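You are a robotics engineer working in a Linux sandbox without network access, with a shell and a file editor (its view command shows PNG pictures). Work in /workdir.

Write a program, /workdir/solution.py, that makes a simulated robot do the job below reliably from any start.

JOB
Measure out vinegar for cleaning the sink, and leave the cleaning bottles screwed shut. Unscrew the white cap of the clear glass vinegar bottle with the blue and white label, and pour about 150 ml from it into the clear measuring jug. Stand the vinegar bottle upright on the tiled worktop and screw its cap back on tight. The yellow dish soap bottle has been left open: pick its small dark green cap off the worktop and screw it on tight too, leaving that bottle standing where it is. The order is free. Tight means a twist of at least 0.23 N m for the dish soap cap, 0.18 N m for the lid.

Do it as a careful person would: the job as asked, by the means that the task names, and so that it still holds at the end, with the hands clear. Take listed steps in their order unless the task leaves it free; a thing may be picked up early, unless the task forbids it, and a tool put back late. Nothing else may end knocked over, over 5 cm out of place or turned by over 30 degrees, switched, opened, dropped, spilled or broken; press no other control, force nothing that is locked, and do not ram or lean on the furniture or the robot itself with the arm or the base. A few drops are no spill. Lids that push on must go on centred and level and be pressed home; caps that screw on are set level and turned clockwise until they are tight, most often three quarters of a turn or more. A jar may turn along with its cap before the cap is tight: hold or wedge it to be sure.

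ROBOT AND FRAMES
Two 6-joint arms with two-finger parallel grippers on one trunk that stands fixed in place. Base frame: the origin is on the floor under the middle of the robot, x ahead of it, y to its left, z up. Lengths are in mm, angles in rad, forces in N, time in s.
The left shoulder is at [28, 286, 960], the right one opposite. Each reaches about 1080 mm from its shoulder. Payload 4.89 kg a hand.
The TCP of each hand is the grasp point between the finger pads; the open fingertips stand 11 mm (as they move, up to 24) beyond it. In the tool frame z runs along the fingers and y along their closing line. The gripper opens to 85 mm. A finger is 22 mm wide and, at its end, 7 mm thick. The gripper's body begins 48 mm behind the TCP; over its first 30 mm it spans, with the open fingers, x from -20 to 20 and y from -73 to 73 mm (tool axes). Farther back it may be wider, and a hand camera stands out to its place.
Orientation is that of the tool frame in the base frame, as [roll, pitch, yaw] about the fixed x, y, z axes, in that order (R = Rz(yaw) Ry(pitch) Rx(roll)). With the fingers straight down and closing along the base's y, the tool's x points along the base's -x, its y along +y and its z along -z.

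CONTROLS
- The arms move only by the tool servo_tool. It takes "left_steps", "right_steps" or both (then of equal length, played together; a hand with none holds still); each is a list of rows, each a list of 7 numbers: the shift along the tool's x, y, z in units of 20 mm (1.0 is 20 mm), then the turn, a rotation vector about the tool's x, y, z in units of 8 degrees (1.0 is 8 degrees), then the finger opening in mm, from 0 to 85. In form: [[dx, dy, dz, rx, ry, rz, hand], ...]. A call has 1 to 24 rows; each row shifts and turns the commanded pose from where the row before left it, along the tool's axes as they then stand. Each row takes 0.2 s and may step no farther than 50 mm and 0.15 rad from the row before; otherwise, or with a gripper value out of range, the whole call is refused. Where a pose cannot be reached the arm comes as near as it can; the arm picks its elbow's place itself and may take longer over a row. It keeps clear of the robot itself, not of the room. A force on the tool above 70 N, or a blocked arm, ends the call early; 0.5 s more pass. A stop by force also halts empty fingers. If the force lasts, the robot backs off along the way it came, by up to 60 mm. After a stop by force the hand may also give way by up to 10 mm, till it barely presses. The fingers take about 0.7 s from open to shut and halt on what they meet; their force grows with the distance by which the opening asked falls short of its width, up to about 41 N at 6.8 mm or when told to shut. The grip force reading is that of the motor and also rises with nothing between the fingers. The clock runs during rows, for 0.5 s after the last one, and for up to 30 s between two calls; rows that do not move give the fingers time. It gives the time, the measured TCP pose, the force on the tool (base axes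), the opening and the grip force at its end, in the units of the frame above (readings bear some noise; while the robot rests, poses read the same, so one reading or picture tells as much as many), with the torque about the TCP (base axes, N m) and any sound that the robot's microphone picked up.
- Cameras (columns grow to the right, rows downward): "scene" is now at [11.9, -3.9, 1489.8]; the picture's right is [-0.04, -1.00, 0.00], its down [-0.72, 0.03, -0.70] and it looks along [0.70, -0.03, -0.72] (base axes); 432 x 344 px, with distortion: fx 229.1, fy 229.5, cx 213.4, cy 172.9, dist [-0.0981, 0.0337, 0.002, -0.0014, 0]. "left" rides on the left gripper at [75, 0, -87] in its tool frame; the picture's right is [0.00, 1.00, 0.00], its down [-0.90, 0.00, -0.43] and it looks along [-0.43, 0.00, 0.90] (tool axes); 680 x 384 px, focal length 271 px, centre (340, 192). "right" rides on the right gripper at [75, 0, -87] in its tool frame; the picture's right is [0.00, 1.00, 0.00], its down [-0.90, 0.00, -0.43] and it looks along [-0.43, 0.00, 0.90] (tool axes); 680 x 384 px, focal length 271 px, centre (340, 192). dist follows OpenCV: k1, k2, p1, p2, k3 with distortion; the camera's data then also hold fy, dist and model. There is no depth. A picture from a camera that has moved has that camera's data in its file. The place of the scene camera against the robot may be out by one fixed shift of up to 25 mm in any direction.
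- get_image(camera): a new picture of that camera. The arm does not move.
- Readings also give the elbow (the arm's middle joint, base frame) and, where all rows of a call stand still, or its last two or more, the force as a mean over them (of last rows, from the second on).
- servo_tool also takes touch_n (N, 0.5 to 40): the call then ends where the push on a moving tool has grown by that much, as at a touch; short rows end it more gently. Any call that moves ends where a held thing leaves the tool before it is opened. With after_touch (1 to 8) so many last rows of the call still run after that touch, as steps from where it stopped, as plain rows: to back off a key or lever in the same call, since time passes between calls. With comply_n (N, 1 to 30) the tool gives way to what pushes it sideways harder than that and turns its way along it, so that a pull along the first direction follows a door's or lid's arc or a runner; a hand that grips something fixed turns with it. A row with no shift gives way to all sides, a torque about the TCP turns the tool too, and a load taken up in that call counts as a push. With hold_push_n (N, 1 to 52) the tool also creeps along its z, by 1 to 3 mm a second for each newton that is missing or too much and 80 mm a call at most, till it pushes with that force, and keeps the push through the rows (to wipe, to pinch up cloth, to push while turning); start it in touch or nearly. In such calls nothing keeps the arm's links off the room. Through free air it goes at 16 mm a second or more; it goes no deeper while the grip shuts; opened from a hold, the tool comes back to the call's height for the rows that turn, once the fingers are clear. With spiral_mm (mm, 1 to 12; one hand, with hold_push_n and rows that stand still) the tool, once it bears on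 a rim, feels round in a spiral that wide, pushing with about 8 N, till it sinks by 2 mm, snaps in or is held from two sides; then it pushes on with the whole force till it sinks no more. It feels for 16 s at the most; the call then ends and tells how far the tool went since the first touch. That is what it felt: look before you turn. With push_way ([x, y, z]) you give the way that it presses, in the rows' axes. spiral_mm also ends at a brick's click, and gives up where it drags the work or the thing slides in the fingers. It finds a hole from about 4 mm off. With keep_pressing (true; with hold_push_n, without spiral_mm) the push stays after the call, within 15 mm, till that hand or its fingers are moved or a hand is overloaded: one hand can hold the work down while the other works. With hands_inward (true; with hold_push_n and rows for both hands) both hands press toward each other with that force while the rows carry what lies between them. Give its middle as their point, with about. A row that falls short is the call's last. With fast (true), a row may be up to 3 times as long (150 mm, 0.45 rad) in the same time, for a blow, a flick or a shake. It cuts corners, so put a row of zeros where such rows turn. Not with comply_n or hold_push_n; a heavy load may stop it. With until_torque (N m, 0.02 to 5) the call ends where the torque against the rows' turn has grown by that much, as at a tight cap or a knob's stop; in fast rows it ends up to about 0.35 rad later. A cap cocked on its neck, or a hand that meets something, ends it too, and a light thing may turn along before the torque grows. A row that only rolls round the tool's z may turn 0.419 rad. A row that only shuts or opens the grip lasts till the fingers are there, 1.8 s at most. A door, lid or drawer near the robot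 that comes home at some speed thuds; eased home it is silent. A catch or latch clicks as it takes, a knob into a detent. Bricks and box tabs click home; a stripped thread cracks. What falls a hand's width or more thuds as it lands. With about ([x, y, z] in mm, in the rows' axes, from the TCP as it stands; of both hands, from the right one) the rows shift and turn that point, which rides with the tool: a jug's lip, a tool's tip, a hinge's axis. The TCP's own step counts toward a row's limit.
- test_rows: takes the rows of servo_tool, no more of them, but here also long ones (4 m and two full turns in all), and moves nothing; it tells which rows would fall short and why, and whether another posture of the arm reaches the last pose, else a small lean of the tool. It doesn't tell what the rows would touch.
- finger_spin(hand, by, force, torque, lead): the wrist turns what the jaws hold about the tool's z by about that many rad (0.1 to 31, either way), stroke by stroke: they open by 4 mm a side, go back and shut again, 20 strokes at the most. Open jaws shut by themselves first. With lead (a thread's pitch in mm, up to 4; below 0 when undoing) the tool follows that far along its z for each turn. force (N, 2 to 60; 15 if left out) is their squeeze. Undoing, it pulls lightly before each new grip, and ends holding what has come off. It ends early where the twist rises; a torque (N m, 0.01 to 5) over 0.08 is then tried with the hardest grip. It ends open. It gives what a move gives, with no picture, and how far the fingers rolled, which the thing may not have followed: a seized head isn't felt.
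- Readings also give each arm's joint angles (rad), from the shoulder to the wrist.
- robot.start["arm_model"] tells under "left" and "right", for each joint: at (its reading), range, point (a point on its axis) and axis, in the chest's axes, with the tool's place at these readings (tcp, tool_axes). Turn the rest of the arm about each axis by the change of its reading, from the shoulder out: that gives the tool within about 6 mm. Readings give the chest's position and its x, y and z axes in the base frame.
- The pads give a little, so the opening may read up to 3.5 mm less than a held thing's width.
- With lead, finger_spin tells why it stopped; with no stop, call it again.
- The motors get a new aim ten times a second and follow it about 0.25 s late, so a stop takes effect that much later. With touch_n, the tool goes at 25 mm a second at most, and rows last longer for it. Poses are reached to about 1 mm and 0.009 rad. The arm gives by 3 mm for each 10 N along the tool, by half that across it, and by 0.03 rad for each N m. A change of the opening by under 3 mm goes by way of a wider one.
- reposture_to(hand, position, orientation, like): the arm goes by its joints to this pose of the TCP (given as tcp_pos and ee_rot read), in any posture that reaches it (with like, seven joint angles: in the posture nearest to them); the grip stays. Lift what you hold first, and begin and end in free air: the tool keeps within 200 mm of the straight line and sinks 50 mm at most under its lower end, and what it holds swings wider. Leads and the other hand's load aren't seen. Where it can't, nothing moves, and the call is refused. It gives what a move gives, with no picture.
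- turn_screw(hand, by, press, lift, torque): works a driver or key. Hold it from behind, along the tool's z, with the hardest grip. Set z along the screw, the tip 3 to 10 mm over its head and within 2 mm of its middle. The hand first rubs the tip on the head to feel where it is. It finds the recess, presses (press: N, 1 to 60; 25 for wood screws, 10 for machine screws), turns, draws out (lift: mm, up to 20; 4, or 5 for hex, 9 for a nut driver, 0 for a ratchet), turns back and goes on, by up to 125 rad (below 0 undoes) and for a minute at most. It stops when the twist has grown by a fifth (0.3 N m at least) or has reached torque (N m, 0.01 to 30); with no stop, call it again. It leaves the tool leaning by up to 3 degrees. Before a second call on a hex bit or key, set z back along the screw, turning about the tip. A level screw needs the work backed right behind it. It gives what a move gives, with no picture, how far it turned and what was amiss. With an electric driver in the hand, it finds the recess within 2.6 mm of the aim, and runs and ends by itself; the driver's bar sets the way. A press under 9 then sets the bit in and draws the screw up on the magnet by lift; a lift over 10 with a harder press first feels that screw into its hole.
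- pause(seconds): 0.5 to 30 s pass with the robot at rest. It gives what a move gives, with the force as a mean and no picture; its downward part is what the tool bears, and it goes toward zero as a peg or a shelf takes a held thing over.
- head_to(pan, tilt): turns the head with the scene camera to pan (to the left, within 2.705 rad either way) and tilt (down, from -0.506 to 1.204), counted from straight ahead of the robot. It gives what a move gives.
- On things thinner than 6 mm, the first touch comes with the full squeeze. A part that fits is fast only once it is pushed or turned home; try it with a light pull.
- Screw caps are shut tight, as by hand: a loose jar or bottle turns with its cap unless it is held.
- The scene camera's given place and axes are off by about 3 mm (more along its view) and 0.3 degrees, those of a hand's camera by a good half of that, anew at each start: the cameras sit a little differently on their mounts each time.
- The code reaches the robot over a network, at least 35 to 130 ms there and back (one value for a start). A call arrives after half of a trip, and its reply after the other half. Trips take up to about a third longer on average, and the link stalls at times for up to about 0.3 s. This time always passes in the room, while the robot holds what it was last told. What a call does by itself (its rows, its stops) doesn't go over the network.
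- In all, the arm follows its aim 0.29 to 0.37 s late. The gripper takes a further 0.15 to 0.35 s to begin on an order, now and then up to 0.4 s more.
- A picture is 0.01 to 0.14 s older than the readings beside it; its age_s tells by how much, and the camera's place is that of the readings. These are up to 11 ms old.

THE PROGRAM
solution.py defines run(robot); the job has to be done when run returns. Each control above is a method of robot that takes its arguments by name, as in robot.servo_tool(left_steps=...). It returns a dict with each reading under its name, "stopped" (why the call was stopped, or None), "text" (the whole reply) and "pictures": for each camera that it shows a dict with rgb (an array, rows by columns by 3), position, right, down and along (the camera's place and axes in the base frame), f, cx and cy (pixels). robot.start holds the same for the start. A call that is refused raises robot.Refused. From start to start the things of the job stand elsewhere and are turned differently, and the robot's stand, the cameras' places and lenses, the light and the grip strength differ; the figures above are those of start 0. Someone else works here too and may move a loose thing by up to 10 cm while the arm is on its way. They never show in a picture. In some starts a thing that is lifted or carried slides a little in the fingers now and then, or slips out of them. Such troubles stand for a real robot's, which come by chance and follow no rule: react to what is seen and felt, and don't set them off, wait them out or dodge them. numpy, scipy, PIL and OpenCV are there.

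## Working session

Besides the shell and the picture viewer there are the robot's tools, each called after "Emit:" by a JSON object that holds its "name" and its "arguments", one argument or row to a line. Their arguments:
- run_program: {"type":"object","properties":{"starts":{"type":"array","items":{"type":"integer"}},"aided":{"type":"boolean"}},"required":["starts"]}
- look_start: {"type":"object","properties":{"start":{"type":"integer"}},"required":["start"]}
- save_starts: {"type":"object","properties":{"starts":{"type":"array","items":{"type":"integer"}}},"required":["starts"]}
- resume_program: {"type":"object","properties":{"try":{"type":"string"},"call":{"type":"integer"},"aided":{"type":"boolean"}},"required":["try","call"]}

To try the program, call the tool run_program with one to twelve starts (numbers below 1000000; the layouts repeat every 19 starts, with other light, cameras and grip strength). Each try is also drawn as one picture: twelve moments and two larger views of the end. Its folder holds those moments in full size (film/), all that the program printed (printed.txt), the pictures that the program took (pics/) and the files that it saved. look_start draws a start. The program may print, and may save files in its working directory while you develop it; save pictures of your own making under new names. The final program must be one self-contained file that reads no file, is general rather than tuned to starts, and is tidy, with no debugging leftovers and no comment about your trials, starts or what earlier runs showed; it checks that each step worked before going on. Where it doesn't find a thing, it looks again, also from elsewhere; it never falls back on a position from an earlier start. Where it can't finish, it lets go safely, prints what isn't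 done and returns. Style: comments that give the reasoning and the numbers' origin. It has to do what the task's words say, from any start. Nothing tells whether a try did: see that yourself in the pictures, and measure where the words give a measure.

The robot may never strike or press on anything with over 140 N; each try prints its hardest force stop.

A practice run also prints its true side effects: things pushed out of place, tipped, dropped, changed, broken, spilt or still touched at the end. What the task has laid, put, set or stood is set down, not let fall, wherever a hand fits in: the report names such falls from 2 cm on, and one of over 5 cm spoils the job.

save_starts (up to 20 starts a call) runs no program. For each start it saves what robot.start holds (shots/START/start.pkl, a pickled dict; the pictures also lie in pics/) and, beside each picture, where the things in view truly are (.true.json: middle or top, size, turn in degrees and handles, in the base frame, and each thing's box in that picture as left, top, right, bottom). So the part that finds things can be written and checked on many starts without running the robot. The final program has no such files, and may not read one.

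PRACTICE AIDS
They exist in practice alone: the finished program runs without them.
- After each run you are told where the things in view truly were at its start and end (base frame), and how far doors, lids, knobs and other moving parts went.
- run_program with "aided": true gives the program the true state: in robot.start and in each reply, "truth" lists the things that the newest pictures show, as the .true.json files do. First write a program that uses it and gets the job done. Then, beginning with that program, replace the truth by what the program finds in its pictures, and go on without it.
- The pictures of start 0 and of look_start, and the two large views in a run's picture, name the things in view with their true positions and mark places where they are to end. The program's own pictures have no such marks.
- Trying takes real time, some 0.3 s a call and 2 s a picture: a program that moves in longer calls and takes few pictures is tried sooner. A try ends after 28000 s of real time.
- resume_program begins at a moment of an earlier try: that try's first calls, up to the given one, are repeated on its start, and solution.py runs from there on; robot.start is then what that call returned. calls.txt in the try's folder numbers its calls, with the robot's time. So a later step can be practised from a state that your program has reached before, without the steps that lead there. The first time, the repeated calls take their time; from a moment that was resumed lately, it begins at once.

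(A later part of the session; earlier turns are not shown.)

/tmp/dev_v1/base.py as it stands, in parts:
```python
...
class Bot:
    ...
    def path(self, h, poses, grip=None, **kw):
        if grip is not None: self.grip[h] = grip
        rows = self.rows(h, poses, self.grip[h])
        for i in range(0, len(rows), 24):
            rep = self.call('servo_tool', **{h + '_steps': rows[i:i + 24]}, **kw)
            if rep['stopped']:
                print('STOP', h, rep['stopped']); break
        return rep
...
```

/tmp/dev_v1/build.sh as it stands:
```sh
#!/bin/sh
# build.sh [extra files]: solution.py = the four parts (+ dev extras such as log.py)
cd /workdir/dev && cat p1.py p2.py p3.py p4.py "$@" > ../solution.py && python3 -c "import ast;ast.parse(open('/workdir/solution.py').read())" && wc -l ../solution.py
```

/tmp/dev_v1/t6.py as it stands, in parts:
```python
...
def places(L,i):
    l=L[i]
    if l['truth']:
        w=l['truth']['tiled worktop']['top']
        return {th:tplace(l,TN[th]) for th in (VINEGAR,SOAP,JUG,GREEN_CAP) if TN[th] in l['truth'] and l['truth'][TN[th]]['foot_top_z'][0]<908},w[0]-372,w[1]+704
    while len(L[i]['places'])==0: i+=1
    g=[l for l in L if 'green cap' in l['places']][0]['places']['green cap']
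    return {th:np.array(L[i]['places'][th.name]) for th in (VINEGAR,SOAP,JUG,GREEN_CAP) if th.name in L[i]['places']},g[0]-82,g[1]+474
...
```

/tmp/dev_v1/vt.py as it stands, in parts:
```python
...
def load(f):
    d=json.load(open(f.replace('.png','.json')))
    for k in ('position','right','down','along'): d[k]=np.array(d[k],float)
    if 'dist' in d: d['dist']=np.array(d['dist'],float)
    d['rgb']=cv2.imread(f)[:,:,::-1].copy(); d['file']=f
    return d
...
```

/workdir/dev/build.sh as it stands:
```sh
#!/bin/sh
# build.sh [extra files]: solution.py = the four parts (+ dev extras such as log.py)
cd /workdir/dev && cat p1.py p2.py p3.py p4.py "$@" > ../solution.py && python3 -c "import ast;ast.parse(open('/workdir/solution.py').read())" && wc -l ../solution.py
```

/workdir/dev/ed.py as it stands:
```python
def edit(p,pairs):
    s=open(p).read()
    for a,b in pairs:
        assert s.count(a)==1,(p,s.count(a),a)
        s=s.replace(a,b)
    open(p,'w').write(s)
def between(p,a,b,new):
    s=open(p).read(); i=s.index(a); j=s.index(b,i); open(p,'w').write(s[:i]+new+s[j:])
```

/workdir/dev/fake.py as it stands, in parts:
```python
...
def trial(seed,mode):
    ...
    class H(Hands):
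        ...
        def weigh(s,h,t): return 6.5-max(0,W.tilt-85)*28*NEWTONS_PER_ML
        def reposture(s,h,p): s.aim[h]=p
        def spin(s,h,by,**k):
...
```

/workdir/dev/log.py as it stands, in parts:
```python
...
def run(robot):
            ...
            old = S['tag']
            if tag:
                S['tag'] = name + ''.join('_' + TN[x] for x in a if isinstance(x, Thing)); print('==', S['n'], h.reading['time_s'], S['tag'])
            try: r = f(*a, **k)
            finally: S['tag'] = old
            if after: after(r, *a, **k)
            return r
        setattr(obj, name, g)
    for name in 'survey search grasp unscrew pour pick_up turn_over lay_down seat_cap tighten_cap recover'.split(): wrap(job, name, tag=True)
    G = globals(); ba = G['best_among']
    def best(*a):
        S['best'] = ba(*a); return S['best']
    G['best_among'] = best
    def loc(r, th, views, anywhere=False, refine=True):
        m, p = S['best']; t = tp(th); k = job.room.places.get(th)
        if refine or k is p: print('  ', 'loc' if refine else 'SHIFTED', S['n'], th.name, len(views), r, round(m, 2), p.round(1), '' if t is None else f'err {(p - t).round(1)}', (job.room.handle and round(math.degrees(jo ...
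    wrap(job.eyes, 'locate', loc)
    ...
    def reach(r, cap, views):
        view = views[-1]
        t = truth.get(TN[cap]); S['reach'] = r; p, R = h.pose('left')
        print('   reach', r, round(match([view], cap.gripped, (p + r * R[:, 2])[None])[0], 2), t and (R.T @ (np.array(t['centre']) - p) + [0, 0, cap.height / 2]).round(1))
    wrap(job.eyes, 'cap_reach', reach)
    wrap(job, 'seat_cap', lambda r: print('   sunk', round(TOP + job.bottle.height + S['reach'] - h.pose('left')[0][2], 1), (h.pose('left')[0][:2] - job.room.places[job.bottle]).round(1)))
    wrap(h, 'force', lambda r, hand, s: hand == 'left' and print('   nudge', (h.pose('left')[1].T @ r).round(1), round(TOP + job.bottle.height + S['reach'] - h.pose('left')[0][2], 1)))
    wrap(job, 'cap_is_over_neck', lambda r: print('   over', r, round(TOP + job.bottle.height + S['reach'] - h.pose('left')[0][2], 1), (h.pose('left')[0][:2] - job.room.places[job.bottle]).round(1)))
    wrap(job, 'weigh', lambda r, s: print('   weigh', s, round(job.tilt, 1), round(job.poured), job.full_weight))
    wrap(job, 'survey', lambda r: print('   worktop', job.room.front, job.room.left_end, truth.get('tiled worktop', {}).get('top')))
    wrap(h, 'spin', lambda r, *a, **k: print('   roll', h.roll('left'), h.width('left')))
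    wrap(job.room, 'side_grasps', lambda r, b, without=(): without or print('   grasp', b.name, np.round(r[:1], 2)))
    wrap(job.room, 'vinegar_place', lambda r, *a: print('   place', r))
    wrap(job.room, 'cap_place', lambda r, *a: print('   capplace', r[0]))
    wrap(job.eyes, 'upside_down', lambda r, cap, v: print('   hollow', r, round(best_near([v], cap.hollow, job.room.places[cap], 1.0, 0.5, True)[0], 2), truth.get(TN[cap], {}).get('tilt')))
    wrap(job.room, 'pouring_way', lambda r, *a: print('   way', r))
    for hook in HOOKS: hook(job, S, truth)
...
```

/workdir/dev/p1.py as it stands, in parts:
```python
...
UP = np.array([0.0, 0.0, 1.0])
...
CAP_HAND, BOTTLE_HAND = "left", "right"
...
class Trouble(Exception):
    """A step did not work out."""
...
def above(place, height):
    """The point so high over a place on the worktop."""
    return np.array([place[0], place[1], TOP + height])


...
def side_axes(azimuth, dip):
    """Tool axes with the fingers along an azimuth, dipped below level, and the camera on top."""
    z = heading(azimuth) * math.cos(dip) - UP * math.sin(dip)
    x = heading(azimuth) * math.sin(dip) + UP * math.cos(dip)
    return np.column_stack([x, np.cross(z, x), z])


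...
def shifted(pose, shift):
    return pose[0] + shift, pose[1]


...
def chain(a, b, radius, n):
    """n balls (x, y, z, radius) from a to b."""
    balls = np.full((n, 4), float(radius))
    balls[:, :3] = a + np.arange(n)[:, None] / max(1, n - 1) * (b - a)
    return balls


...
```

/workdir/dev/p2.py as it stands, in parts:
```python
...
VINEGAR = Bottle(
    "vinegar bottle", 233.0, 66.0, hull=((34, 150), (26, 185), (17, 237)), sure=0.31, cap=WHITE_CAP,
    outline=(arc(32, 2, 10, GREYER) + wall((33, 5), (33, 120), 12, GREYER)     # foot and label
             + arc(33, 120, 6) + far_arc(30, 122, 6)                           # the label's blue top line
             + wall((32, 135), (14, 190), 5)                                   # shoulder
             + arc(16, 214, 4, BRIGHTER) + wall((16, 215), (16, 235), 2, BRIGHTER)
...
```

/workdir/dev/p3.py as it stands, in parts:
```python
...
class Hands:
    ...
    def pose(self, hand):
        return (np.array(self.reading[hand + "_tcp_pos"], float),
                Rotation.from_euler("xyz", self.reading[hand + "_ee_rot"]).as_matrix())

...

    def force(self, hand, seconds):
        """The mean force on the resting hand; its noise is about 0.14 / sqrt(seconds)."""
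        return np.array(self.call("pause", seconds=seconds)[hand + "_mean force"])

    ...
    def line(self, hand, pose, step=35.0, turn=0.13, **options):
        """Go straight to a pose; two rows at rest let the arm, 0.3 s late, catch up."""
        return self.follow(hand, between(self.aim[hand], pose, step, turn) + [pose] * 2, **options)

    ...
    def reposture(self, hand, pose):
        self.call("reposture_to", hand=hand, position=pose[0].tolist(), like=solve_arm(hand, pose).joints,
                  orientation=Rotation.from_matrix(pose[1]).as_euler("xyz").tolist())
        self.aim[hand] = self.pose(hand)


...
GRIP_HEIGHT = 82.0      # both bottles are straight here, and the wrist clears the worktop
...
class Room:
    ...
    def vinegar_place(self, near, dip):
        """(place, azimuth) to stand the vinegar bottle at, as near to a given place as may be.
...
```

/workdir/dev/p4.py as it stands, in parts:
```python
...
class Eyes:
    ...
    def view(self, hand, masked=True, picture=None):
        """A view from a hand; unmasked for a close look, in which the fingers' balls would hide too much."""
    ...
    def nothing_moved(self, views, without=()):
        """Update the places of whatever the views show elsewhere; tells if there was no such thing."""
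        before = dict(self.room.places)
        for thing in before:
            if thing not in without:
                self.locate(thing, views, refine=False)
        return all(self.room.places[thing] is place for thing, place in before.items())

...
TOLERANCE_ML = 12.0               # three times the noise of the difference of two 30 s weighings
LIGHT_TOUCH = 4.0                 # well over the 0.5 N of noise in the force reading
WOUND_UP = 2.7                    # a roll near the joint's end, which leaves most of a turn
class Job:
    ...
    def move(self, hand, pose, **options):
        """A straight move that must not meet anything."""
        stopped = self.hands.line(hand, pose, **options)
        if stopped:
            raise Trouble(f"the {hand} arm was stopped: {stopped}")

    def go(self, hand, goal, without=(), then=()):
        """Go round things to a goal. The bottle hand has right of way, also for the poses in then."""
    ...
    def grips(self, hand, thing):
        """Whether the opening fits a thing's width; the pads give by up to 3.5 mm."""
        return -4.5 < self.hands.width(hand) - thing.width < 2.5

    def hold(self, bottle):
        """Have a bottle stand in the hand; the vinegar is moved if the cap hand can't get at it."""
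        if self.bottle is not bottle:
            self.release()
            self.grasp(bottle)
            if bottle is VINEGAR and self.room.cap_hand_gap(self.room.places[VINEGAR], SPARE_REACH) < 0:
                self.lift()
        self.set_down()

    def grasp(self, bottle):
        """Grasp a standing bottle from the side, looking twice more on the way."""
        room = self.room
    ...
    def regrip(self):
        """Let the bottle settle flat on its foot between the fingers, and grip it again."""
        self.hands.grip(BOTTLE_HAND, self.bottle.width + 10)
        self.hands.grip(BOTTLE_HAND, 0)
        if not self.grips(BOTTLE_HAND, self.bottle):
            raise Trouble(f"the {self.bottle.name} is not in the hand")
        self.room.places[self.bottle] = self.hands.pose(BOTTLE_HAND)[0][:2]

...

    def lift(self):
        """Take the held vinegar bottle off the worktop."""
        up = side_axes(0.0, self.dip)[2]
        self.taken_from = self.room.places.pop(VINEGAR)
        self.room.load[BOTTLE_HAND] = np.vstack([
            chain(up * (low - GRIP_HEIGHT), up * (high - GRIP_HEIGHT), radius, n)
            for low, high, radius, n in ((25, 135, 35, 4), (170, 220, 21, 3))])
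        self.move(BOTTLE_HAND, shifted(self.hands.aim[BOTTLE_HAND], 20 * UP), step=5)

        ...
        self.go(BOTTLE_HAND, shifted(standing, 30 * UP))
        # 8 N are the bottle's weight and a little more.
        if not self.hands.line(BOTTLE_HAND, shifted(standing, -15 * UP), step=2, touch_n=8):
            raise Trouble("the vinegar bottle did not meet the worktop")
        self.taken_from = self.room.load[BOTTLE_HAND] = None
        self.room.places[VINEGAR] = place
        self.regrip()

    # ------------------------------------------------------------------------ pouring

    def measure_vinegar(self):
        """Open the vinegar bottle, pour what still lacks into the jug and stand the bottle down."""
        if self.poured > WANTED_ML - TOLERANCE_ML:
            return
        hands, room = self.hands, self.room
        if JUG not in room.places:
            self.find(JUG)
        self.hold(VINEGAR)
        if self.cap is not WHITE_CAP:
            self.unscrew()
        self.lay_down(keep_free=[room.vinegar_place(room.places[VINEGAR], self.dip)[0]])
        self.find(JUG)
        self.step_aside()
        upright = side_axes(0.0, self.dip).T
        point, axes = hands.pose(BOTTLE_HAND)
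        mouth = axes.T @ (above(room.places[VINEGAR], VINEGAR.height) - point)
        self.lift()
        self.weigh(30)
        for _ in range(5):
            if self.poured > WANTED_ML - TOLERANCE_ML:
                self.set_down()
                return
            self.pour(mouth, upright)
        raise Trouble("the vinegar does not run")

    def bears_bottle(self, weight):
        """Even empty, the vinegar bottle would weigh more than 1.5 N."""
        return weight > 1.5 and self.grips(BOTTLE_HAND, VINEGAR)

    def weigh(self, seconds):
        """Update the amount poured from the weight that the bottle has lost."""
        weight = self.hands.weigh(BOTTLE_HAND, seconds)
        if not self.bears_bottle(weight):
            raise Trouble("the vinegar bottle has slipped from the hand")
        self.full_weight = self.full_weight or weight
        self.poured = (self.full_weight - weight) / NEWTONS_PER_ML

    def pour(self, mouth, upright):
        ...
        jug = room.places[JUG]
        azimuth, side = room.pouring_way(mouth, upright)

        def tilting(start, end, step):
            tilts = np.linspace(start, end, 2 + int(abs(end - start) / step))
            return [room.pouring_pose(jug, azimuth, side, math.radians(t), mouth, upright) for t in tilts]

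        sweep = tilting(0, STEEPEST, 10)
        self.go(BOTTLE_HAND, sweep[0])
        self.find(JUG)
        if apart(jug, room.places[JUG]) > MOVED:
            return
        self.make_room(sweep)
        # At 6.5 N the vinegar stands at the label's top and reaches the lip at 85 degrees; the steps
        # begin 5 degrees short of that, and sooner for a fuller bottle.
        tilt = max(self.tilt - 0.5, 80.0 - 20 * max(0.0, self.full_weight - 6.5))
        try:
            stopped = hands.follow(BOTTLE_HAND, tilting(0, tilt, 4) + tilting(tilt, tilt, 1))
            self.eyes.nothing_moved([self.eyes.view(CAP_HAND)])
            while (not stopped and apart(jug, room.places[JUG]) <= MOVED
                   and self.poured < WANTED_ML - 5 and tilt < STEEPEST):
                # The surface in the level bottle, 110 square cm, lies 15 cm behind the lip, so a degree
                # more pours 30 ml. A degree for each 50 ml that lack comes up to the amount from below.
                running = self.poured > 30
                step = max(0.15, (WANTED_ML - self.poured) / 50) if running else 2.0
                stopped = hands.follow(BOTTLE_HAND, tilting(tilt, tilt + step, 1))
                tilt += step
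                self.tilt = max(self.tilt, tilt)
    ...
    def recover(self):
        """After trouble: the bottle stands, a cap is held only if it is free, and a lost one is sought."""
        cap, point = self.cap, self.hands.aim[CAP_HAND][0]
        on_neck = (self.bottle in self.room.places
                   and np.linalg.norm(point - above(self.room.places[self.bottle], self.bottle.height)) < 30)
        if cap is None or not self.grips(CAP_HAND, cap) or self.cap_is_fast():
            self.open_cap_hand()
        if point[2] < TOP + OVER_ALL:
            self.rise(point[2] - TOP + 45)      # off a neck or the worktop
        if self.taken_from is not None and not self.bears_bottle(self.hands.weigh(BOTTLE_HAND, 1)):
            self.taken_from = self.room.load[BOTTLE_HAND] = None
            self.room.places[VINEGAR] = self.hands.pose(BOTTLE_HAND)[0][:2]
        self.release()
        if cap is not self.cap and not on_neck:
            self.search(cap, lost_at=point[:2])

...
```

View /workdir/runs/041_start176/film.png

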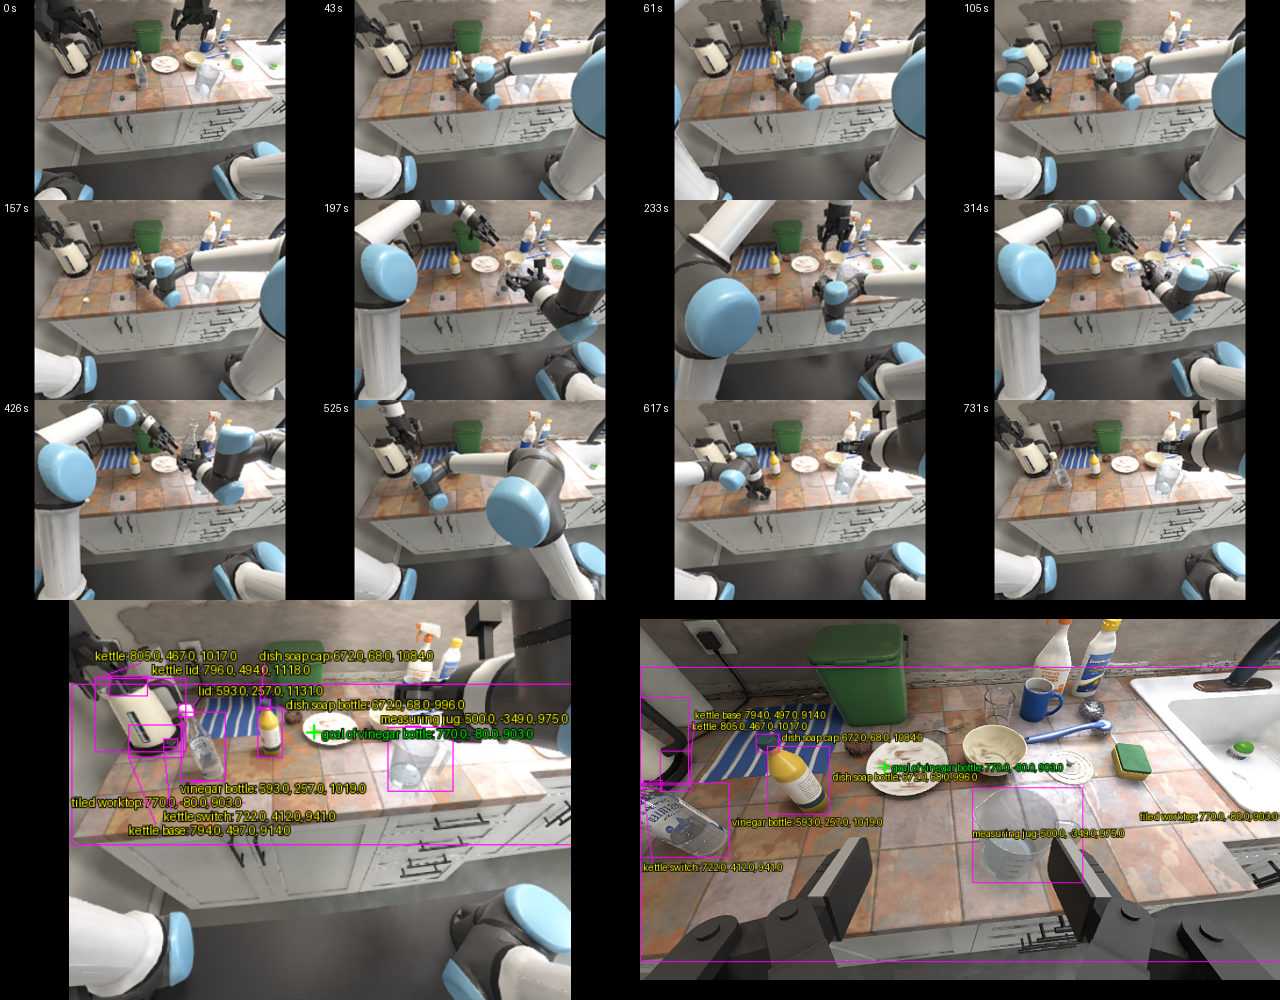

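```bash
cd /workdir; sed -n 38,75p runs/041_start176/calls.txt | paste -sd' '
```

```text
38 109.2 s servo_tool 39 114.7 s servo_tool 40 117.4 s servo_tool 41 117.5 s get_image 42 123.4 s servo_tool 43 124.9 s servo_tool 44 126.8 s servo_tool 45 157.3 s pause 46 160.9 s servo_tool 47 166.4 s servo_tool 48 167.9 s servo_tool 49 168.0 s get_image 50 173.8 s servo_tool 51 173.9 s get_image 52 175.8 s servo_tool 53 181.4 s pause 54 186.2 s servo_tool 55 187.1 s servo_tool 56 188.0 s servo_tool 57 189.9 s servo_tool 58 191.4 s pause 59 193.1 s servo_tool 60 194.0 s servo_tool 61 196.7 s servo_tool 62 198.2 s servo_tool 63 200.9 s servo_tool 64 200.9 s get_image 65 204.2 s servo_tool 66 204.2 s get_image 67 204.8 s get_image 68 208.1 s servo_tool 69 208.1 s get_image 70 214.3 s servo_tool 71 216.5 s servo_tool 72 217.4 s servo_tool 73 218.7 s servo_tool 74 219.5 s servo_tool 75 221.4 s servo_tool
```

```bash
cd /workdir && ls runs/041_start176/pics | grep png | paste -sd' '; cat dev/mont.py
```

```text
000_left.png 000_right.png 000_scene.png 002_left.png 008_right.png 009_left.png 013_right.png 014_left.png 017_right.png 029_left.png 033_left.png 053_left.png 064_left.png 066_left.png 082_right.png 084_right.png 085_left.png 088_right.png 098_left.png 102_left.png 105_left.png 115_left.png 118_left.png 151_right.png 153_left.png 155_left.png 164_right.png 165_left.png 167_right.png 177_left.png 180_left.png 213_left.png 221_right.png 223_left.png 225_left.png 235_right.png 236_left.png 238_right.png 248_left.png 251_left.png 270_left.png 279_right.png
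import sys, cv2, numpy as np
out=sys.argv[1]; cols=int(sys.argv[2]); fs=sys.argv[3:]
ims=[cv2.imread(f) for f in fs]
H=max(i.shape[0] for i in ims); W=max(i.shape[1] for i in ims)
o=[]
for f,i in zip(fs,ims):
    c=np.zeros((H,W,3),np.uint8); c[:i.shape[0],:i.shape[1]]=i
    cv2.putText(c,'/'.join(f.split('/')[-3::2]),(4,14),0,0.5,(0,255,255),1); o.append(c)
while len(o)%cols: o.append(o[0]*0)
cv2.imwrite(out,np.vstack([np.hstack(o[r:r+cols]) for r in range(0,len(o),cols)]))
```

```bash
cd /workdir && P=runs/041_start176/pics; python3 dev/mont.py /tmp/m176.png 2 $P/064_left.png $P/066_left.png $P/082_right.png $P/088_right.png $P/098_left.png runs/041_start176/film/05_197s.png
```

```text
(no output)
```

View /tmp/m176.png

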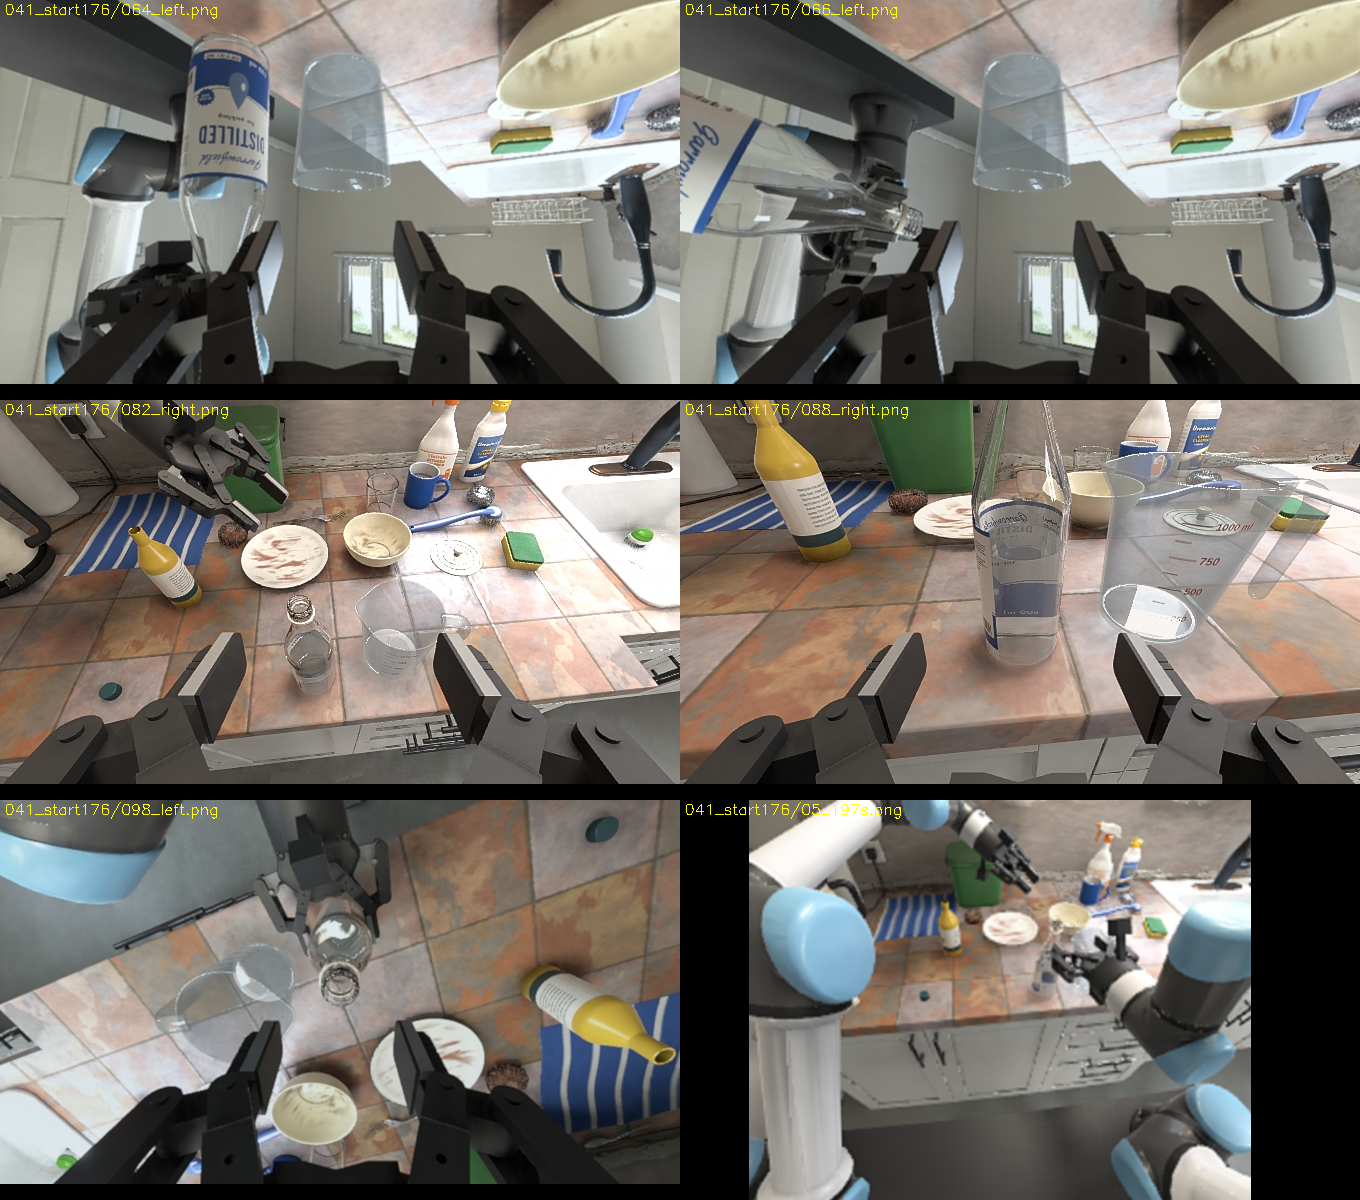

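```bash
cd /workdir; sed -n 40,62p runs/041_start175/calls.txt | paste -sd' '; cat > solution.py <<'E'
import numpy as np
from scipy.spatial.transform import Rotation
def run(robot):
    r=robot.pause(seconds=2); print(r['text'])
    R=Rotation.from_euler('xyz',r['right_ee_rot']).as_matrix()
    for s in (0.5,0.5,0.5,0.5,5,5,5,5):
        r=robot.pause(seconds=s); print(s,(R.T@r['right_moment']).round(3),(R.T@r['right_mean force']).round(2))
    robot.get_image(camera='right')
E
```

```text
40 111.2 s servo_tool 41 111.3 s get_image 42 117.3 s servo_tool 43 118.5 s servo_tool 44 120.4 s servo_tool 45 151.0 s pause 46 154.6 s servo_tool 47 160.1 s servo_tool 48 161.1 s servo_tool 49 161.2 s get_image 50 167.2 s servo_tool 51 167.2 s get_image 52 169.1 s servo_tool 53 174.7 s pause 54 176.1 s servo_tool 55 181.7 s pause 56 183.2 s servo_tool 57 188.8 s pause 58 190.2 s servo_tool 59 195.8 s pause 60 197.1 s servo_tool 61 205.6 s pause 62 231.2 s pause
```

Emit:
{"name": "resume_program", "arguments": {
  "try": "041_start175",
  "call": 51
}}

```text
start 175: the program ran to its end; ended at 197 s after 10 calls; force stops 0; side effects: vinegar tipped; vinegar is still touched; picture: runs/042_start175/film.png
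truly, at the start (base frame, mm): vinegar bottle middle [600.0, -49.0, 1019.0], turned 29.0 degrees; measuring jug middle [575.0, -340.0, 975.0], turned 67.0 degrees; tiled worktop top [820.0, -30.0, 903.0], turned -90.0 degrees; dish soap bottle middle [719.0, 195.0, 996.0], turned 125.0 degrees; lid middle [600.0, -49.0, 1130.0], turned 29.0 degrees; dish soap cap middle [530.0, 200.0, 911.0], turned -90.0 degrees
truly, at the end (base frame, mm): vinegar bottle middle [549.0, -221.0, 1107.0], turned 8.0 degrees; measuring jug middle [575.0, -340.0, 975.0], turned 67.0 degrees; tiled worktop top [820.0, -30.0, 903.0], turned -90.0 degrees; dish soap bottle middle [719.0, 195.0, 996.0], turned 125.0 degrees; cereal bowl middle [800.0, -300.0, 937.0], turned -90.0 degrees; side plate middle [810.0, -90.0, 913.0], turned -90.0 degrees; fork middle [945.0, -150.0, 914.0], turned -88.0 degrees; worn rusty scourer middle [895.0, 40.0, 920.0], turned -50.0 degrees; tumbler middle [960.0, -340.0, 949.0], turned -90.0 degrees; rubber sink stopper middle [775.0, -490.0, 917.0], turned -90.0 degrees; food waste caddy lid middle [1064.0, 10.0, 1098.0], turned to -0.0 degrees (shut 0.0, open 108.0); dish soap cap middle [530.0, 200.0, 911.0], turned -90.0 degrees
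truly, parts that move: kettle switch turns from 0 (shut) to 14 (open) degrees: 0 at the start, 0 to 0 on the way, 0 at the end; kettle lid turns from 0 (shut) to 82 (open) degrees: -0 at the start, -0 to -0 on the way, -0 at the end; food waste caddy lid turns from 0 (shut) to 108 (open) degrees: -0 at the start, -0 to -0 on the way, -0 at the end
time_s: 169.8
left_tcp_pos: [674.6, -168.2, 1126.3]
left_ee_rot: [3.14, 0.949, 1.038]
left_ft_force: [0.3, -0.2, -0.2]
left_mean force: [-0.07, 0.1, 0.04]
left_moment: [0.0, 0.0, 0.01]
left_grip_width: 55.3
left_gripper_force: 0.1
left_joint angles: [0.368, 0.897, 0.0, 0.51, 1.185, 0.641, -1.847]
left_elbow: [369.0, 297.6, 1226.9]
right_tcp_pos: [542.5, -189.3, 1101.1]
right_ee_rot: [-1.607, -0.169, -1.218]
right_ft_force: [0.8, 0.5, -7.2]
right_mean force: [-0.09, 0.06, -6.48]
right_moment: [-0.01, 0.05, -0.03]
right_grip_width: 65.1
right_gripper_force: 40.3
right_joint angles: [0.058, -0.209, 0.0, 2.218, 0.4, -1.281, 1.391]
right_elbow: [-28.8, -414.4, 1374.3]
chest position: [0.1, 0.1, 960.0]
chest axes: [[1.0, 0.0, -0.0001], [0.0, 1.0, 0.0], [0.0001, 0.0, 1.0]]
head pan, tilt: [-0.021, 0.707]
0.5 [ 0.002 -0.03  -0.01 ] [-1.07  6.26  0.46]
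0.5 [-0.014  0.019 -0.027] [-1.05  6.42  0.15]
0.5 [-0.005 -0.062  0.014] [-1.1   6.17  0.16]
0.5 [ 0.011 -0.008 -0.004] [-0.9   6.25  0.32]
5 [0.023 0.003 0.034] [-1.17  6.42  0.41]
5 [-0.013 -0.013  0.016] [-1.1   6.32  0.29]
5 [-0.029 -0.015  0.   ] [-1.1   6.32  0.11]
5 [-0.019 -0.002 -0.025] [-1.07  6.4   0.16]
```

Emit:
{"name": "resume_program", "arguments": {
  "try": "041_start176",
  "call": 46,
  "aided": true
}}

```text
start 176: the program ran to its end; ended at 190 s after 10 calls; force stops 0; side effects: vinegar is still touched; picture: runs/043_start176/film.png
truly, at the start (base frame, mm): vinegar bottle middle [563.0, 29.0, 1019.0], turned 133.0 degrees; measuring jug middle [500.0, -349.0, 975.0], turned -103.0 degrees; tiled worktop top [770.0, -80.0, 903.0], turned -90.0 degrees; dish soap bottle middle [672.0, 68.0, 996.0], turned 97.0 degrees; lid middle [563.0, 29.0, 1130.0], turned 133.0 degrees; dish soap cap middle [480.0, 150.0, 911.0], turned -90.0 degrees
truly, at the end (base frame, mm): vinegar bottle middle [473.0, -193.0, 1067.0], turned 116.0 degrees; measuring jug middle [500.0, -349.0, 975.0], turned -103.0 degrees; tiled worktop top [770.0, -80.0, 903.0], turned -90.0 degrees; dish soap bottle middle [672.0, 68.0, 996.0], turned 97.0 degrees; kettle lid middle [796.0, 494.0, 1118.0], turned to -0.0 degrees (shut 0.0, open 82.0); lid middle [487.0, 360.0, 912.0], turned -33.0 degrees; kettle switch middle [722.0, 412.0, 941.0], turned to 0.0 degrees (shut 0.0, open 14.0); kettle middle [805.0, 467.0, 1017.0], turned -70.0 degrees; side plate middle [760.0, -140.0, 913.0], turned -90.0 degrees; cereal bowl middle [750.0, -350.0, 937.0], turned -90.0 degrees; dish soap cap middle [480.0, 150.0, 911.0], turned -90.0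 degrees; kettle base middle [794.0, 497.0, 914.0], turned -70.0 degrees
truly, parts that move: kettle lid turns from 0 (shut) to 82 (open) degrees: -0 at the start, -0 to -0 on the way, -0 at the end; kettle switch turns from 0 (shut) to 14 (open) degrees: 0 at the start, 0 to 0 on the way, 0 at the end; left low cupboard door turns from 0 (shut) to 108 (open) degrees: 0 at the start, 0 to 0 on the way, 0 at the end; food waste caddy lid turns from 0 (shut) to 108 (open) degrees: -0 at the start, -0 to -0 on the way, -0 at the end
time_s: 163.4
left_tcp_pos: [549.6, 378.6, 1222.5]
left_ee_rot: [-3.14, -0.002, -2.953]
left_ft_force: [-0.7, 0.5, -0.3]
left_mean force: [-0.03, -0.08, -0.04]
left_moment: [-0.02, -0.04, 0.01]
left_grip_width: 55.3
left_gripper_force: 0.0
left_joint angles: [-0.192, -0.024, 0.0, 1.389, 1.363, 1.569, -0.003]
left_elbow: [50.8, 412.1, 1385.4]
right_tcp_pos: [478.3, -192.1, 1153.6]
right_ee_rot: [-3.102, -1.367, 0.107]
right_ft_force: [0.0, -0.1, -5.8]
right_mean force: [0.0, 0.08, -6.53]
right_moment: [-0.02, -0.06, 0.03]
right_grip_width: 25.4
right_gripper_force: 26.7
right_joint angles: [0.284, -0.326, 0.0, 2.056, -0.047, -1.703, 0.037]
right_elbow: [-73.5, -451.1, 1361.6]
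chest position: [-0.0, 0.1, 959.9]
chest axes: [[1.0, 0.0, -0.0001], [0.0, 1.0, 0.0], [0.0001, 0.0, 1.0]]
head pan, tilt: [-0.112, 0.902]
0.5 [ 0.003  0.025 -0.035] [-6.04 -0.13  0.94]
0.5 [0.017 0.116 0.031] [-6.39  0.09  1.32]
0.5 [-0.003  0.065  0.032] [-6.1   0.15  1.38]
0.5 [0.023 0.042 0.01 ] [-6.51 -0.07  1.26]
5 [-0.015  0.054  0.026] [-6.32  0.03  1.38]
5 [0.007 0.055 0.032] [-6.46  0.08  1.31]
5 [-0.005  0.064  0.022] [-6.41 -0.07  1.37]
5 [0.009 0.077 0.038] [-6.3   0.08  1.24]
```

```bash
cd /workdir && python3 - <<'E'
import sys; sys.path.insert(0,'dev')
from ed import *
edit('dev/p3.py',[('''    def force(self, hand, seconds):''','''    def moment(self, hand):
        return np.linalg.norm(self.reading[hand + "_moment"])

    def force(self, hand, seconds):''')])
between('dev/p4.py','    def lift(self):','    # ------------------------------------------------------------------------ pouring','''    def note_load(self, grip_height):
        """Have the planning allow for the vinegar bottle, held so high over its foot."""
        up = side_axes(0.0, self.dip)[2]
        self.room.load[BOTTLE_HAND] = np.vstack([
            chain(up * (low - grip_height), up * (high - grip_height), radius, n)
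            for low, high, radius, n in ((25, 135, 35, 4), (170, 220, 21, 3))])

    def lift(self):
        """Take the held vinegar bottle off the worktop."""
        self.taken_from = self.room.places.pop(VINEGAR)
        self.note_load(GRIP_HEIGHT)
        self.move(BOTTLE_HAND, shifted(self.hands.aim[BOTTLE_HAND], 20 * UP), step=5)
        self.check_bottle()

    def check_bottle(self, seconds=1):
        """See that the lifted vinegar bottle sits in the hand as it was grasped. Gives its weight.

        It is grasped at its centre of weight, so when it is tilted, 0.17 N m mean that it has slid
        by about 30 mm. That still leaves its mouth 14 mm inside the jug's rim.
        """
        weight = self.hands.weigh(BOTTLE_HAND, seconds)
        if weight < LEAST_WEIGHT or not self.grips(BOTTLE_HAND, VINEGAR) or self.hands.moment(BOTTLE_HAND) > 0.17:
            raise Trouble("the vinegar bottle has slipped in the hand")
        return weight

    def set_down(self):
        """Stand the vinegar bottle on the worktop, if it is in the air, and keep hold of it."""
        if self.taken_from is None:
            return
        # One that has slipped past its shoulder hangs by its collar, 205 mm over its foot.
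        grip_height = GRIP_HEIGHT if self.grips(BOTTLE_HAND, VINEGAR) else 205.0
        self.note_load(grip_height)
        place, azimuth = self.room.vinegar_place(self.taken_from, self.dip)
        axes = side_axes(azimuth, self.dip)
        # The last 50 mm go by touch, as it may have slid that far along its straight part unnoticed.
        # 8 N are its weight and a little more.
        self.go(BOTTLE_HAND, (above(place, grip_height + 50), axes))
        if not self.hands.line(BOTTLE_HAND, (above(place, GRIP_HEIGHT - 15), axes), step=2, touch_n=8):
            raise Trouble("the vinegar bottle did not meet the worktop")
        self.taken_from = self.room.load[BOTTLE_HAND] = None
        self.room.places[VINEGAR] = place

''')
between('dev/p4.py','    def bears_bottle','        self.full_weight = self.full_weight or weight','''    def weigh(self, seconds):
        """Update the amount poured from the weight that the bottle has lost."""
        weight = self.check_bottle(seconds)
''')
edit('dev/p4.py',[
('''                self.lift()
        self.set_down()
''','''                self.lift()
        if self.taken_from is not None:
            self.set_down()
            self.regrip()
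'''),
('''        self.lift()
        self.weigh(30)
''','''        self.lift()
'''),
('''                self.set_down()
                return
''','''                self.hold(VINEGAR)
                return
'''),
('''        self.go(BOTTLE_HAND, sweep[0])
''','''        self.go(BOTTLE_HAND, sweep[0])
        self.weigh(30)
'''),
('''            self.eyes.nothing_moved([self.eyes.view(CAP_HAND)])
            while''','''            self.check_bottle()
            self.eyes.nothing_moved([self.eyes.view(CAP_HAND)])
            while'''),
('not self.bears_bottle(self.hands.weigh(BOTTLE_HAND, 1)):','self.hands.weigh(BOTTLE_HAND, 1) < LEAST_WEIGHT:'),
('LIGHT_TOUCH = 4.0 ','LEAST_WEIGHT = 1.5                # even empty, the vinegar bottle would weigh more\nLIGHT_TOUCH = 4.0 '),
])
edit('dev/fake.py',[("        def reposture(s,h,p)","        def moment(s,h): return 0\n        def reposture(s,h,p)")])
edit('dev/log.py',[("round(job.poured), job.full_weight))","round(job.poured), job.full_weight, (h.pose('right')[1].T @ h.reading['right_moment']).round(2)))"),("'survey search grasp","'set_down survey search grasp")])
E
export OMP_NUM_THREADS=1; timeout 500 python3 dev/fake.py plain 0 19 | cut -c1-150; dev/build.sh log.py
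```

```text
0 ok  holds 2 carry 1897 cpu 2 (9, 'attempt/<lambda>/shut/seat_cap/line') (29, 'h2/hold/grasp/move/line') [] []
1 ok  holds 2 carry 1646 cpu 3 (26, 'run/attempt/<lambda>/shut/tighten_cap') (31, 'trial/run/attempt/measure_vinegar/pour') [] []
2 ok  holds 2 carry 1618 cpu 2 (9, 'run/attempt/<lambda>/shut/tighten_cap') (31, 'trial/run/attempt/measure_vinegar/pour') [] []
3 ok  holds 3 carry 2147 cpu 2 (9, 'run/attempt/<lambda>/shut/tighten_cap') (31, 'trial/run/attempt/measure_vinegar/pour') [] []
4 ok  holds 2 carry 1926 cpu 2 (4, 'shut/tighten_cap/rise/move/line') (31, 'trial/run/attempt/measure_vinegar/pour') [] []
5 ok  holds 3 carry 2155 cpu 4 (9, 'run/attempt/<lambda>/shut/tighten_cap') (31, 'trial/run/attempt/measure_vinegar/pour') [] []
6 ok  holds 2 carry 1905 cpu 2 (7, 'shut/tighten_cap/rise/move/line') (31, 'trial/run/attempt/measure_vinegar/pour') [] []
7 ok  holds 2 carry 1916 cpu 2 (26, 'run/attempt/<lambda>/shut/tighten_cap') (31, 'trial/run/attempt/measure_vinegar/pour') [] []
8 ok  holds 2 carry 1932 cpu 3 (4, 'run/attempt/<lambda>/shut/tighten_cap') (31, 'trial/run/attempt/measure_vinegar/pour') [] []
9 ok  holds 2 carry 1688 cpu 3 (9, 'run/attempt/<lambda>/shut/tighten_cap') (31, 'trial/run/attempt/measure_vinegar/pour') [] []
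10 ok  holds 2 carry 1561 cpu 3 (9, 'run/attempt/<lambda>/shut/tighten_cap') (31, 'trial/run/attempt/measure_vinegar/pour') [] []
11 ok  holds 2 carry 1775 cpu 3 (25, 'shut/tighten_cap/rise/move/line') (28, '<lambda>/shut/h2/hold/grasp') [] []
12 ok  holds 2 carry 1630 cpu 2 (26, 'run/attempt/<lambda>/shut/tighten_cap') (31, 'trial/run/attempt/measure_vinegar/pour') [] []
13 ok  holds 2 carry 1847 cpu 3 (5, 'shut/tighten_cap/rise/move/line') (31, 'trial/run/attempt/measure_vinegar/pour') [] []
14 ok  holds 2 carry 1734 cpu 4 (9, 'run/attempt/<lambda>/shut/tighten_cap') (31, 'trial/run/attempt/measure_vinegar/pour') [] []
15 ok  holds 3 carry 2385 cpu 4 (9, 'run/attempt/<lambda>/shut/tighten_cap') (30, 'grasp/go/make_room/go_to_first/go') [] []
16 ok  holds 2 carry 1834 cpu 3 (23, 'shut/tighten_cap/rise/move/line') (14, 'attempt/measure_vinegar/h2/hold/grasp') [] []
17 ok  holds 2 carry 1835 cpu 3 (5, 'run/attempt/<lambda>/shut/tighten_cap') (31, 'trial/run/attempt/measure_vinegar/pour') [] []
18 ok  holds 2 carry 2183 cpu 4 (9, 'run/attempt/<lambda>/shut/tighten_cap') (31, '<lambda>/shut/seat_cap/look_at_top/go') [] []
1601 ../solution.py
```

```bash
cd /workdir && sed -i 's/# The last 50 mm go by touch/# The last 55 mm go by touch/; s/grip_height + 50), axes/grip_height + 55), axes/' dev/p4.py && dev/build.sh log.py
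```

```text
1601 ../solution.py
```

Emit:
{"name": "run_program", "arguments": {
  "starts": [176,173,168],
  "aided": true
}}

```text
start 176: the program ran to its end; ended at 627 s after 192 calls; force stops 0; side effects: none; picture: runs/044_start176/film.png
truly, at the start (base frame, mm): vinegar bottle middle [563.0, 29.0, 1019.0], turned 133.0 degrees; measuring jug middle [500.0, -349.0, 975.0], turned -103.0 degrees; tiled worktop top [770.0, -80.0, 903.0], turned -90.0 degrees; dish soap bottle middle [672.0, 68.0, 996.0], turned 97.0 degrees; lid middle [563.0, 29.0, 1130.0], turned 133.0 degrees; dish soap cap middle [480.0, 150.0, 911.0], turned -90.0 degrees
truly, at the end (base frame, mm): vinegar bottle middle [593.0, 254.0, 1019.0], turned 122.0 degrees; measuring jug middle [500.0, -349.0, 975.0], turned -103.0 degrees; tiled worktop top [770.0, -80.0, 903.0], turned -90.0 degrees; dish soap bottle middle [673.0, 67.0, 996.0], turned 97.0 degrees; lid middle [593.0, 254.0, 1131.0], turned -133.0 degrees; kettle lid middle [796.0, 494.0, 1118.0], turned to -0.0 degrees (shut 0.0, open 82.0); kettle switch middle [722.0, 412.0, 941.0], turned to 0.0 degrees (shut 0.0, open 14.0); kettle middle [805.0, 467.0, 1017.0], turned -70.0 degrees; dish soap cap middle [673.0, 67.0, 1084.0], turned 94.0 degrees; kettle base middle [794.0, 497.0, 914.0], turned -70.0 degrees
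truly, parts that move: kettle lid turns from 0 (shut) to 82 (open) degrees: -0 at the start, -0 to -0 on the way, -0 at the end; kettle switch turns from 0 (shut) to 14 (open) degrees: 0 at the start, 0 to 0 on the way, 0 at the end; left low cupboard door turns from 0 (shut) to 108 (open) degrees: 0 at the start, 0 to 0 on the way, 0 at the end; food waste caddy lid turns from 0 (shut) to 108 (open) degrees: -0 at the start, -0 to -0 on the way, -0 at the end

start 173: the program ran to its end; ended at 586 s after 177 calls; force stops 0; side effects: none; picture: runs/044_start173/film.png
truly, at the start (base frame, mm): vinegar bottle middle [634.0, 34.0, 1019.0], turned 138.0 degrees; measuring jug middle [580.0, -200.0, 975.0], turned -157.0 degrees; tiled worktop top [870.0, -30.0, 903.0], turned -90.0 degrees; dish soap bottle middle [660.0, 335.0, 996.0], turned 101.0 degrees; lid middle [634.0, 34.0, 1130.0], turned 138.0 degrees; dish soap cap middle [580.0, 200.0, 911.0], turned -90.0 degrees
truly, at the end (base frame, mm): vinegar bottle middle [635.0, 35.0, 1019.0], turned 160.0 degrees; measuring jug middle [580.0, -200.0, 975.0], turned -157.0 degrees; tiled worktop top [870.0, -30.0, 903.0], turned -90.0 degrees; dish soap bottle middle [660.0, 335.0, 996.0], turned 102.0 degrees; dish soap cap middle [660.0, 335.0, 1084.0], turned 159.0 degrees; kettle lid middle [896.0, 544.0, 1118.0], turned to -0.0 degrees (shut 0.0, open 82.0); kettle switch middle [822.0, 462.0, 941.0], turned to 0.0 degrees (shut 0.0, open 14.0); lid middle [635.0, 35.0, 1131.0], turned 178.0 degrees; kettle middle [905.0, 517.0, 1017.0], turned -70.0 degrees; kettle base middle [894.0, 547.0, 914.0], turned -70.0 degrees
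truly, parts that move: kettle lid turns from 0 (shut) to 82 (open) degrees: -0 at the start, -0 to -0 on the way, -0 at the end; kettle switch turns from 0 (shut) to 14 (open) degrees: 0 at the start, 0 to 0 on the way, 0 at the end; food waste caddy lid turns from 0 (shut) to 108 (open) degrees: -0 at the start, -0 to -0 on the way, -0 at the end

start 168: the program ran to its end; ended at 637 s after 188 calls; force stops 0; side effects: none; picture: runs/044_start168/film.png
truly, at the start (base frame, mm): vinegar bottle middle [566.0, 63.0, 1019.0], turned 41.0 degrees; measuring jug middle [581.0, -78.0, 975.0], turned -13.0 degrees; tiled worktop top [820.0, 20.0, 903.0], turned -90.0 degrees; dish soap bottle middle [680.0, 346.0, 996.0], turned -13.0 degrees; lid middle [566.0, 63.0, 1130.0], turned 41.0 degrees; dish soap cap middle [530.0, 250.0, 911.0], turned -90.0 degrees
truly, at the end (base frame, mm): vinegar bottle middle [642.0, 115.0, 1019.0], turned 45.0 degrees; measuring jug middle [581.0, -78.0, 975.0], turned -13.0 degrees; tiled worktop top [820.0, 20.0, 903.0], turned -90.0 degrees; dish soap bottle middle [681.0, 345.0, 996.0], turned -12.0 degrees; dish soap cap middle [681.0, 345.0, 1084.0], turned 169.0 degrees; kettle lid middle [846.0, 594.0, 1118.0], turned to -0.0 degrees (shut 0.0, open 82.0); kettle switch middle [772.0, 512.0, 941.0], turned to 0.0 degrees (shut 0.0, open 14.0); kettle middle [855.0, 567.0, 1017.0], turned -70.0 degrees; lid middle [642.0, 115.0, 1131.0], turned 89.0 degrees; kettle base middle [844.0, 597.0, 914.0], turned -70.0 degrees
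truly, parts that move: kettle lid turns from 0 (shut) to 82 (open) degrees: -0 at the start, -0 to -0 on the way, -0 at the end; kettle switch turns from 0 (shut) to 14 (open) degrees: 0 at the start, 0 to 0 on the way, 0 at the end; food waste caddy lid turns from 0 (shut) to 108 (open) degrees: -0 at the start, -0 to -0 on the way, -0 at the end
```

```bash
cd /workdir; for r in runs/044*; do echo "## $r"; grep -E 'Trouble|weigh|Poured|set_down|recover|thud|over [TF]|CRASH|== .*pour|right hand' $r/printed.txt | cut -c1-110; done
```

```text
## runs/044_start168
== 44 130.0 pour
   weigh 30 0.0 0 6.48 [ 0.02  0.04 -0.02]
   weigh 5 82.0 8 6.48 [0.03 0.03 0.02]
   weigh 5 84.0 -4 6.48 [-0.02 -0.02  0.04]
   weigh 5 86.0 23 6.48 [0.02 0.   0.02]
   weigh 5 88.0 61 6.48 [ 0.03 -0.05  0.03]
   weigh 25 89.8 133 6.48 [-0.   -0.03  0.05]
   weigh 25 90.1 136 6.48 [ 0.01 -0.01  0.03]
   weigh 25 90.4 146 6.48 [ 0.05 -0.03  0.03]
   weigh 30 90.4 153 6.48 [ 0.01 -0.05  0.01]
== 71 350.5 set_down
   >> 76 368.7 servo_tool ['stopped in row 7 (right hand): the force on the tool changed by as much as was ask
   over False -0.8 [-0.6 -1.2]
   over False -0.7 [-0.5 -1. ]
   over True 10.7 [1.5 0.2]
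== 127 492.5 set_down
   over True 10.5 [0.6 0.4]
== 179 618.1 set_down
== 185 631.6 recover
Poured 153 ml by weight. All done.
## runs/044_start173
== 44 125.0 pour
   weigh 30 0.0 0 6.46 [ 0.01 -0.03  0.01]
   weigh 5 82.0 16 6.46 [-0.05  0.04 -0.09]
   weigh 5 84.0 3 6.46 [-0.02 -0.01 -0.08]
   weigh 5 86.0 9 6.46 [-0.04 -0.01 -0.12]
   weigh 5 88.0 61 6.46 [-0.01 -0.02 -0.1 ]
   weigh 25 89.8 139 6.46 [-0.02  0.   -0.08]
   weigh 25 90.0 145 6.46 [-0.    0.   -0.04]
   weigh 25 90.2 146 6.46 [-0.04 -0.01 -0.06]
   weigh 30 90.2 147 6.46 [-0.01  0.02  0.02]
== 71 343.2 set_down
   >> 75 357.6 servo_tool ['stopped in row 20 (right hand): the force on the tool changed by as much as was as
   over True 12.5 [-1.8  0.2]
== 116 449.2 set_down
   over True 11.2 [-0.2 -0.1]
== 168 568.8 set_down
== 174 581.4 recover
Poured 147 ml by weight. All done.
## runs/044_start176
== 45 127.2 pour
   weigh 30 0.0 0 6.45 [-0.01 -0.02  0.01]
   weigh 5 82.0 5 6.45 [ 0.   -0.02  0.02]
   weigh 5 84.0 4 6.45 [0.   0.03 0.05]
   weigh 5 86.0 19 6.45 [-0.01 -0.03  0.03]
   weigh 5 88.0 69 6.45 [-0.02 -0.01  0.01]
   weigh 25 89.6 129 6.45 [ 0.04 -0.02  0.06]
   weigh 25 90.0 129 6.45 [ 0.01 -0.02  0.03]
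   weigh 25 90.5 152 6.45 [ 0.02 -0.03  0.02]
   weigh 30 90.5 149 6.45 [-0.03  0.01  0.01]
== 72 346.5 set_down
   >> 77 365.9 servo_tool ['stopped in row 6 (right hand): the force on the tool changed by as much as was ask
   over False 3.4 [-0.  -0.9]
   over False 2.3 [-0.2 -0.8]
   over True 14.7 [ 1.7 -0.3]
== 128 478.0 set_down
   over True 0.7 [-0.5 -1.5]
== 183 611.2 set_down
== 189 622.5 recover
Poured 149 ml by weight. All done.
```

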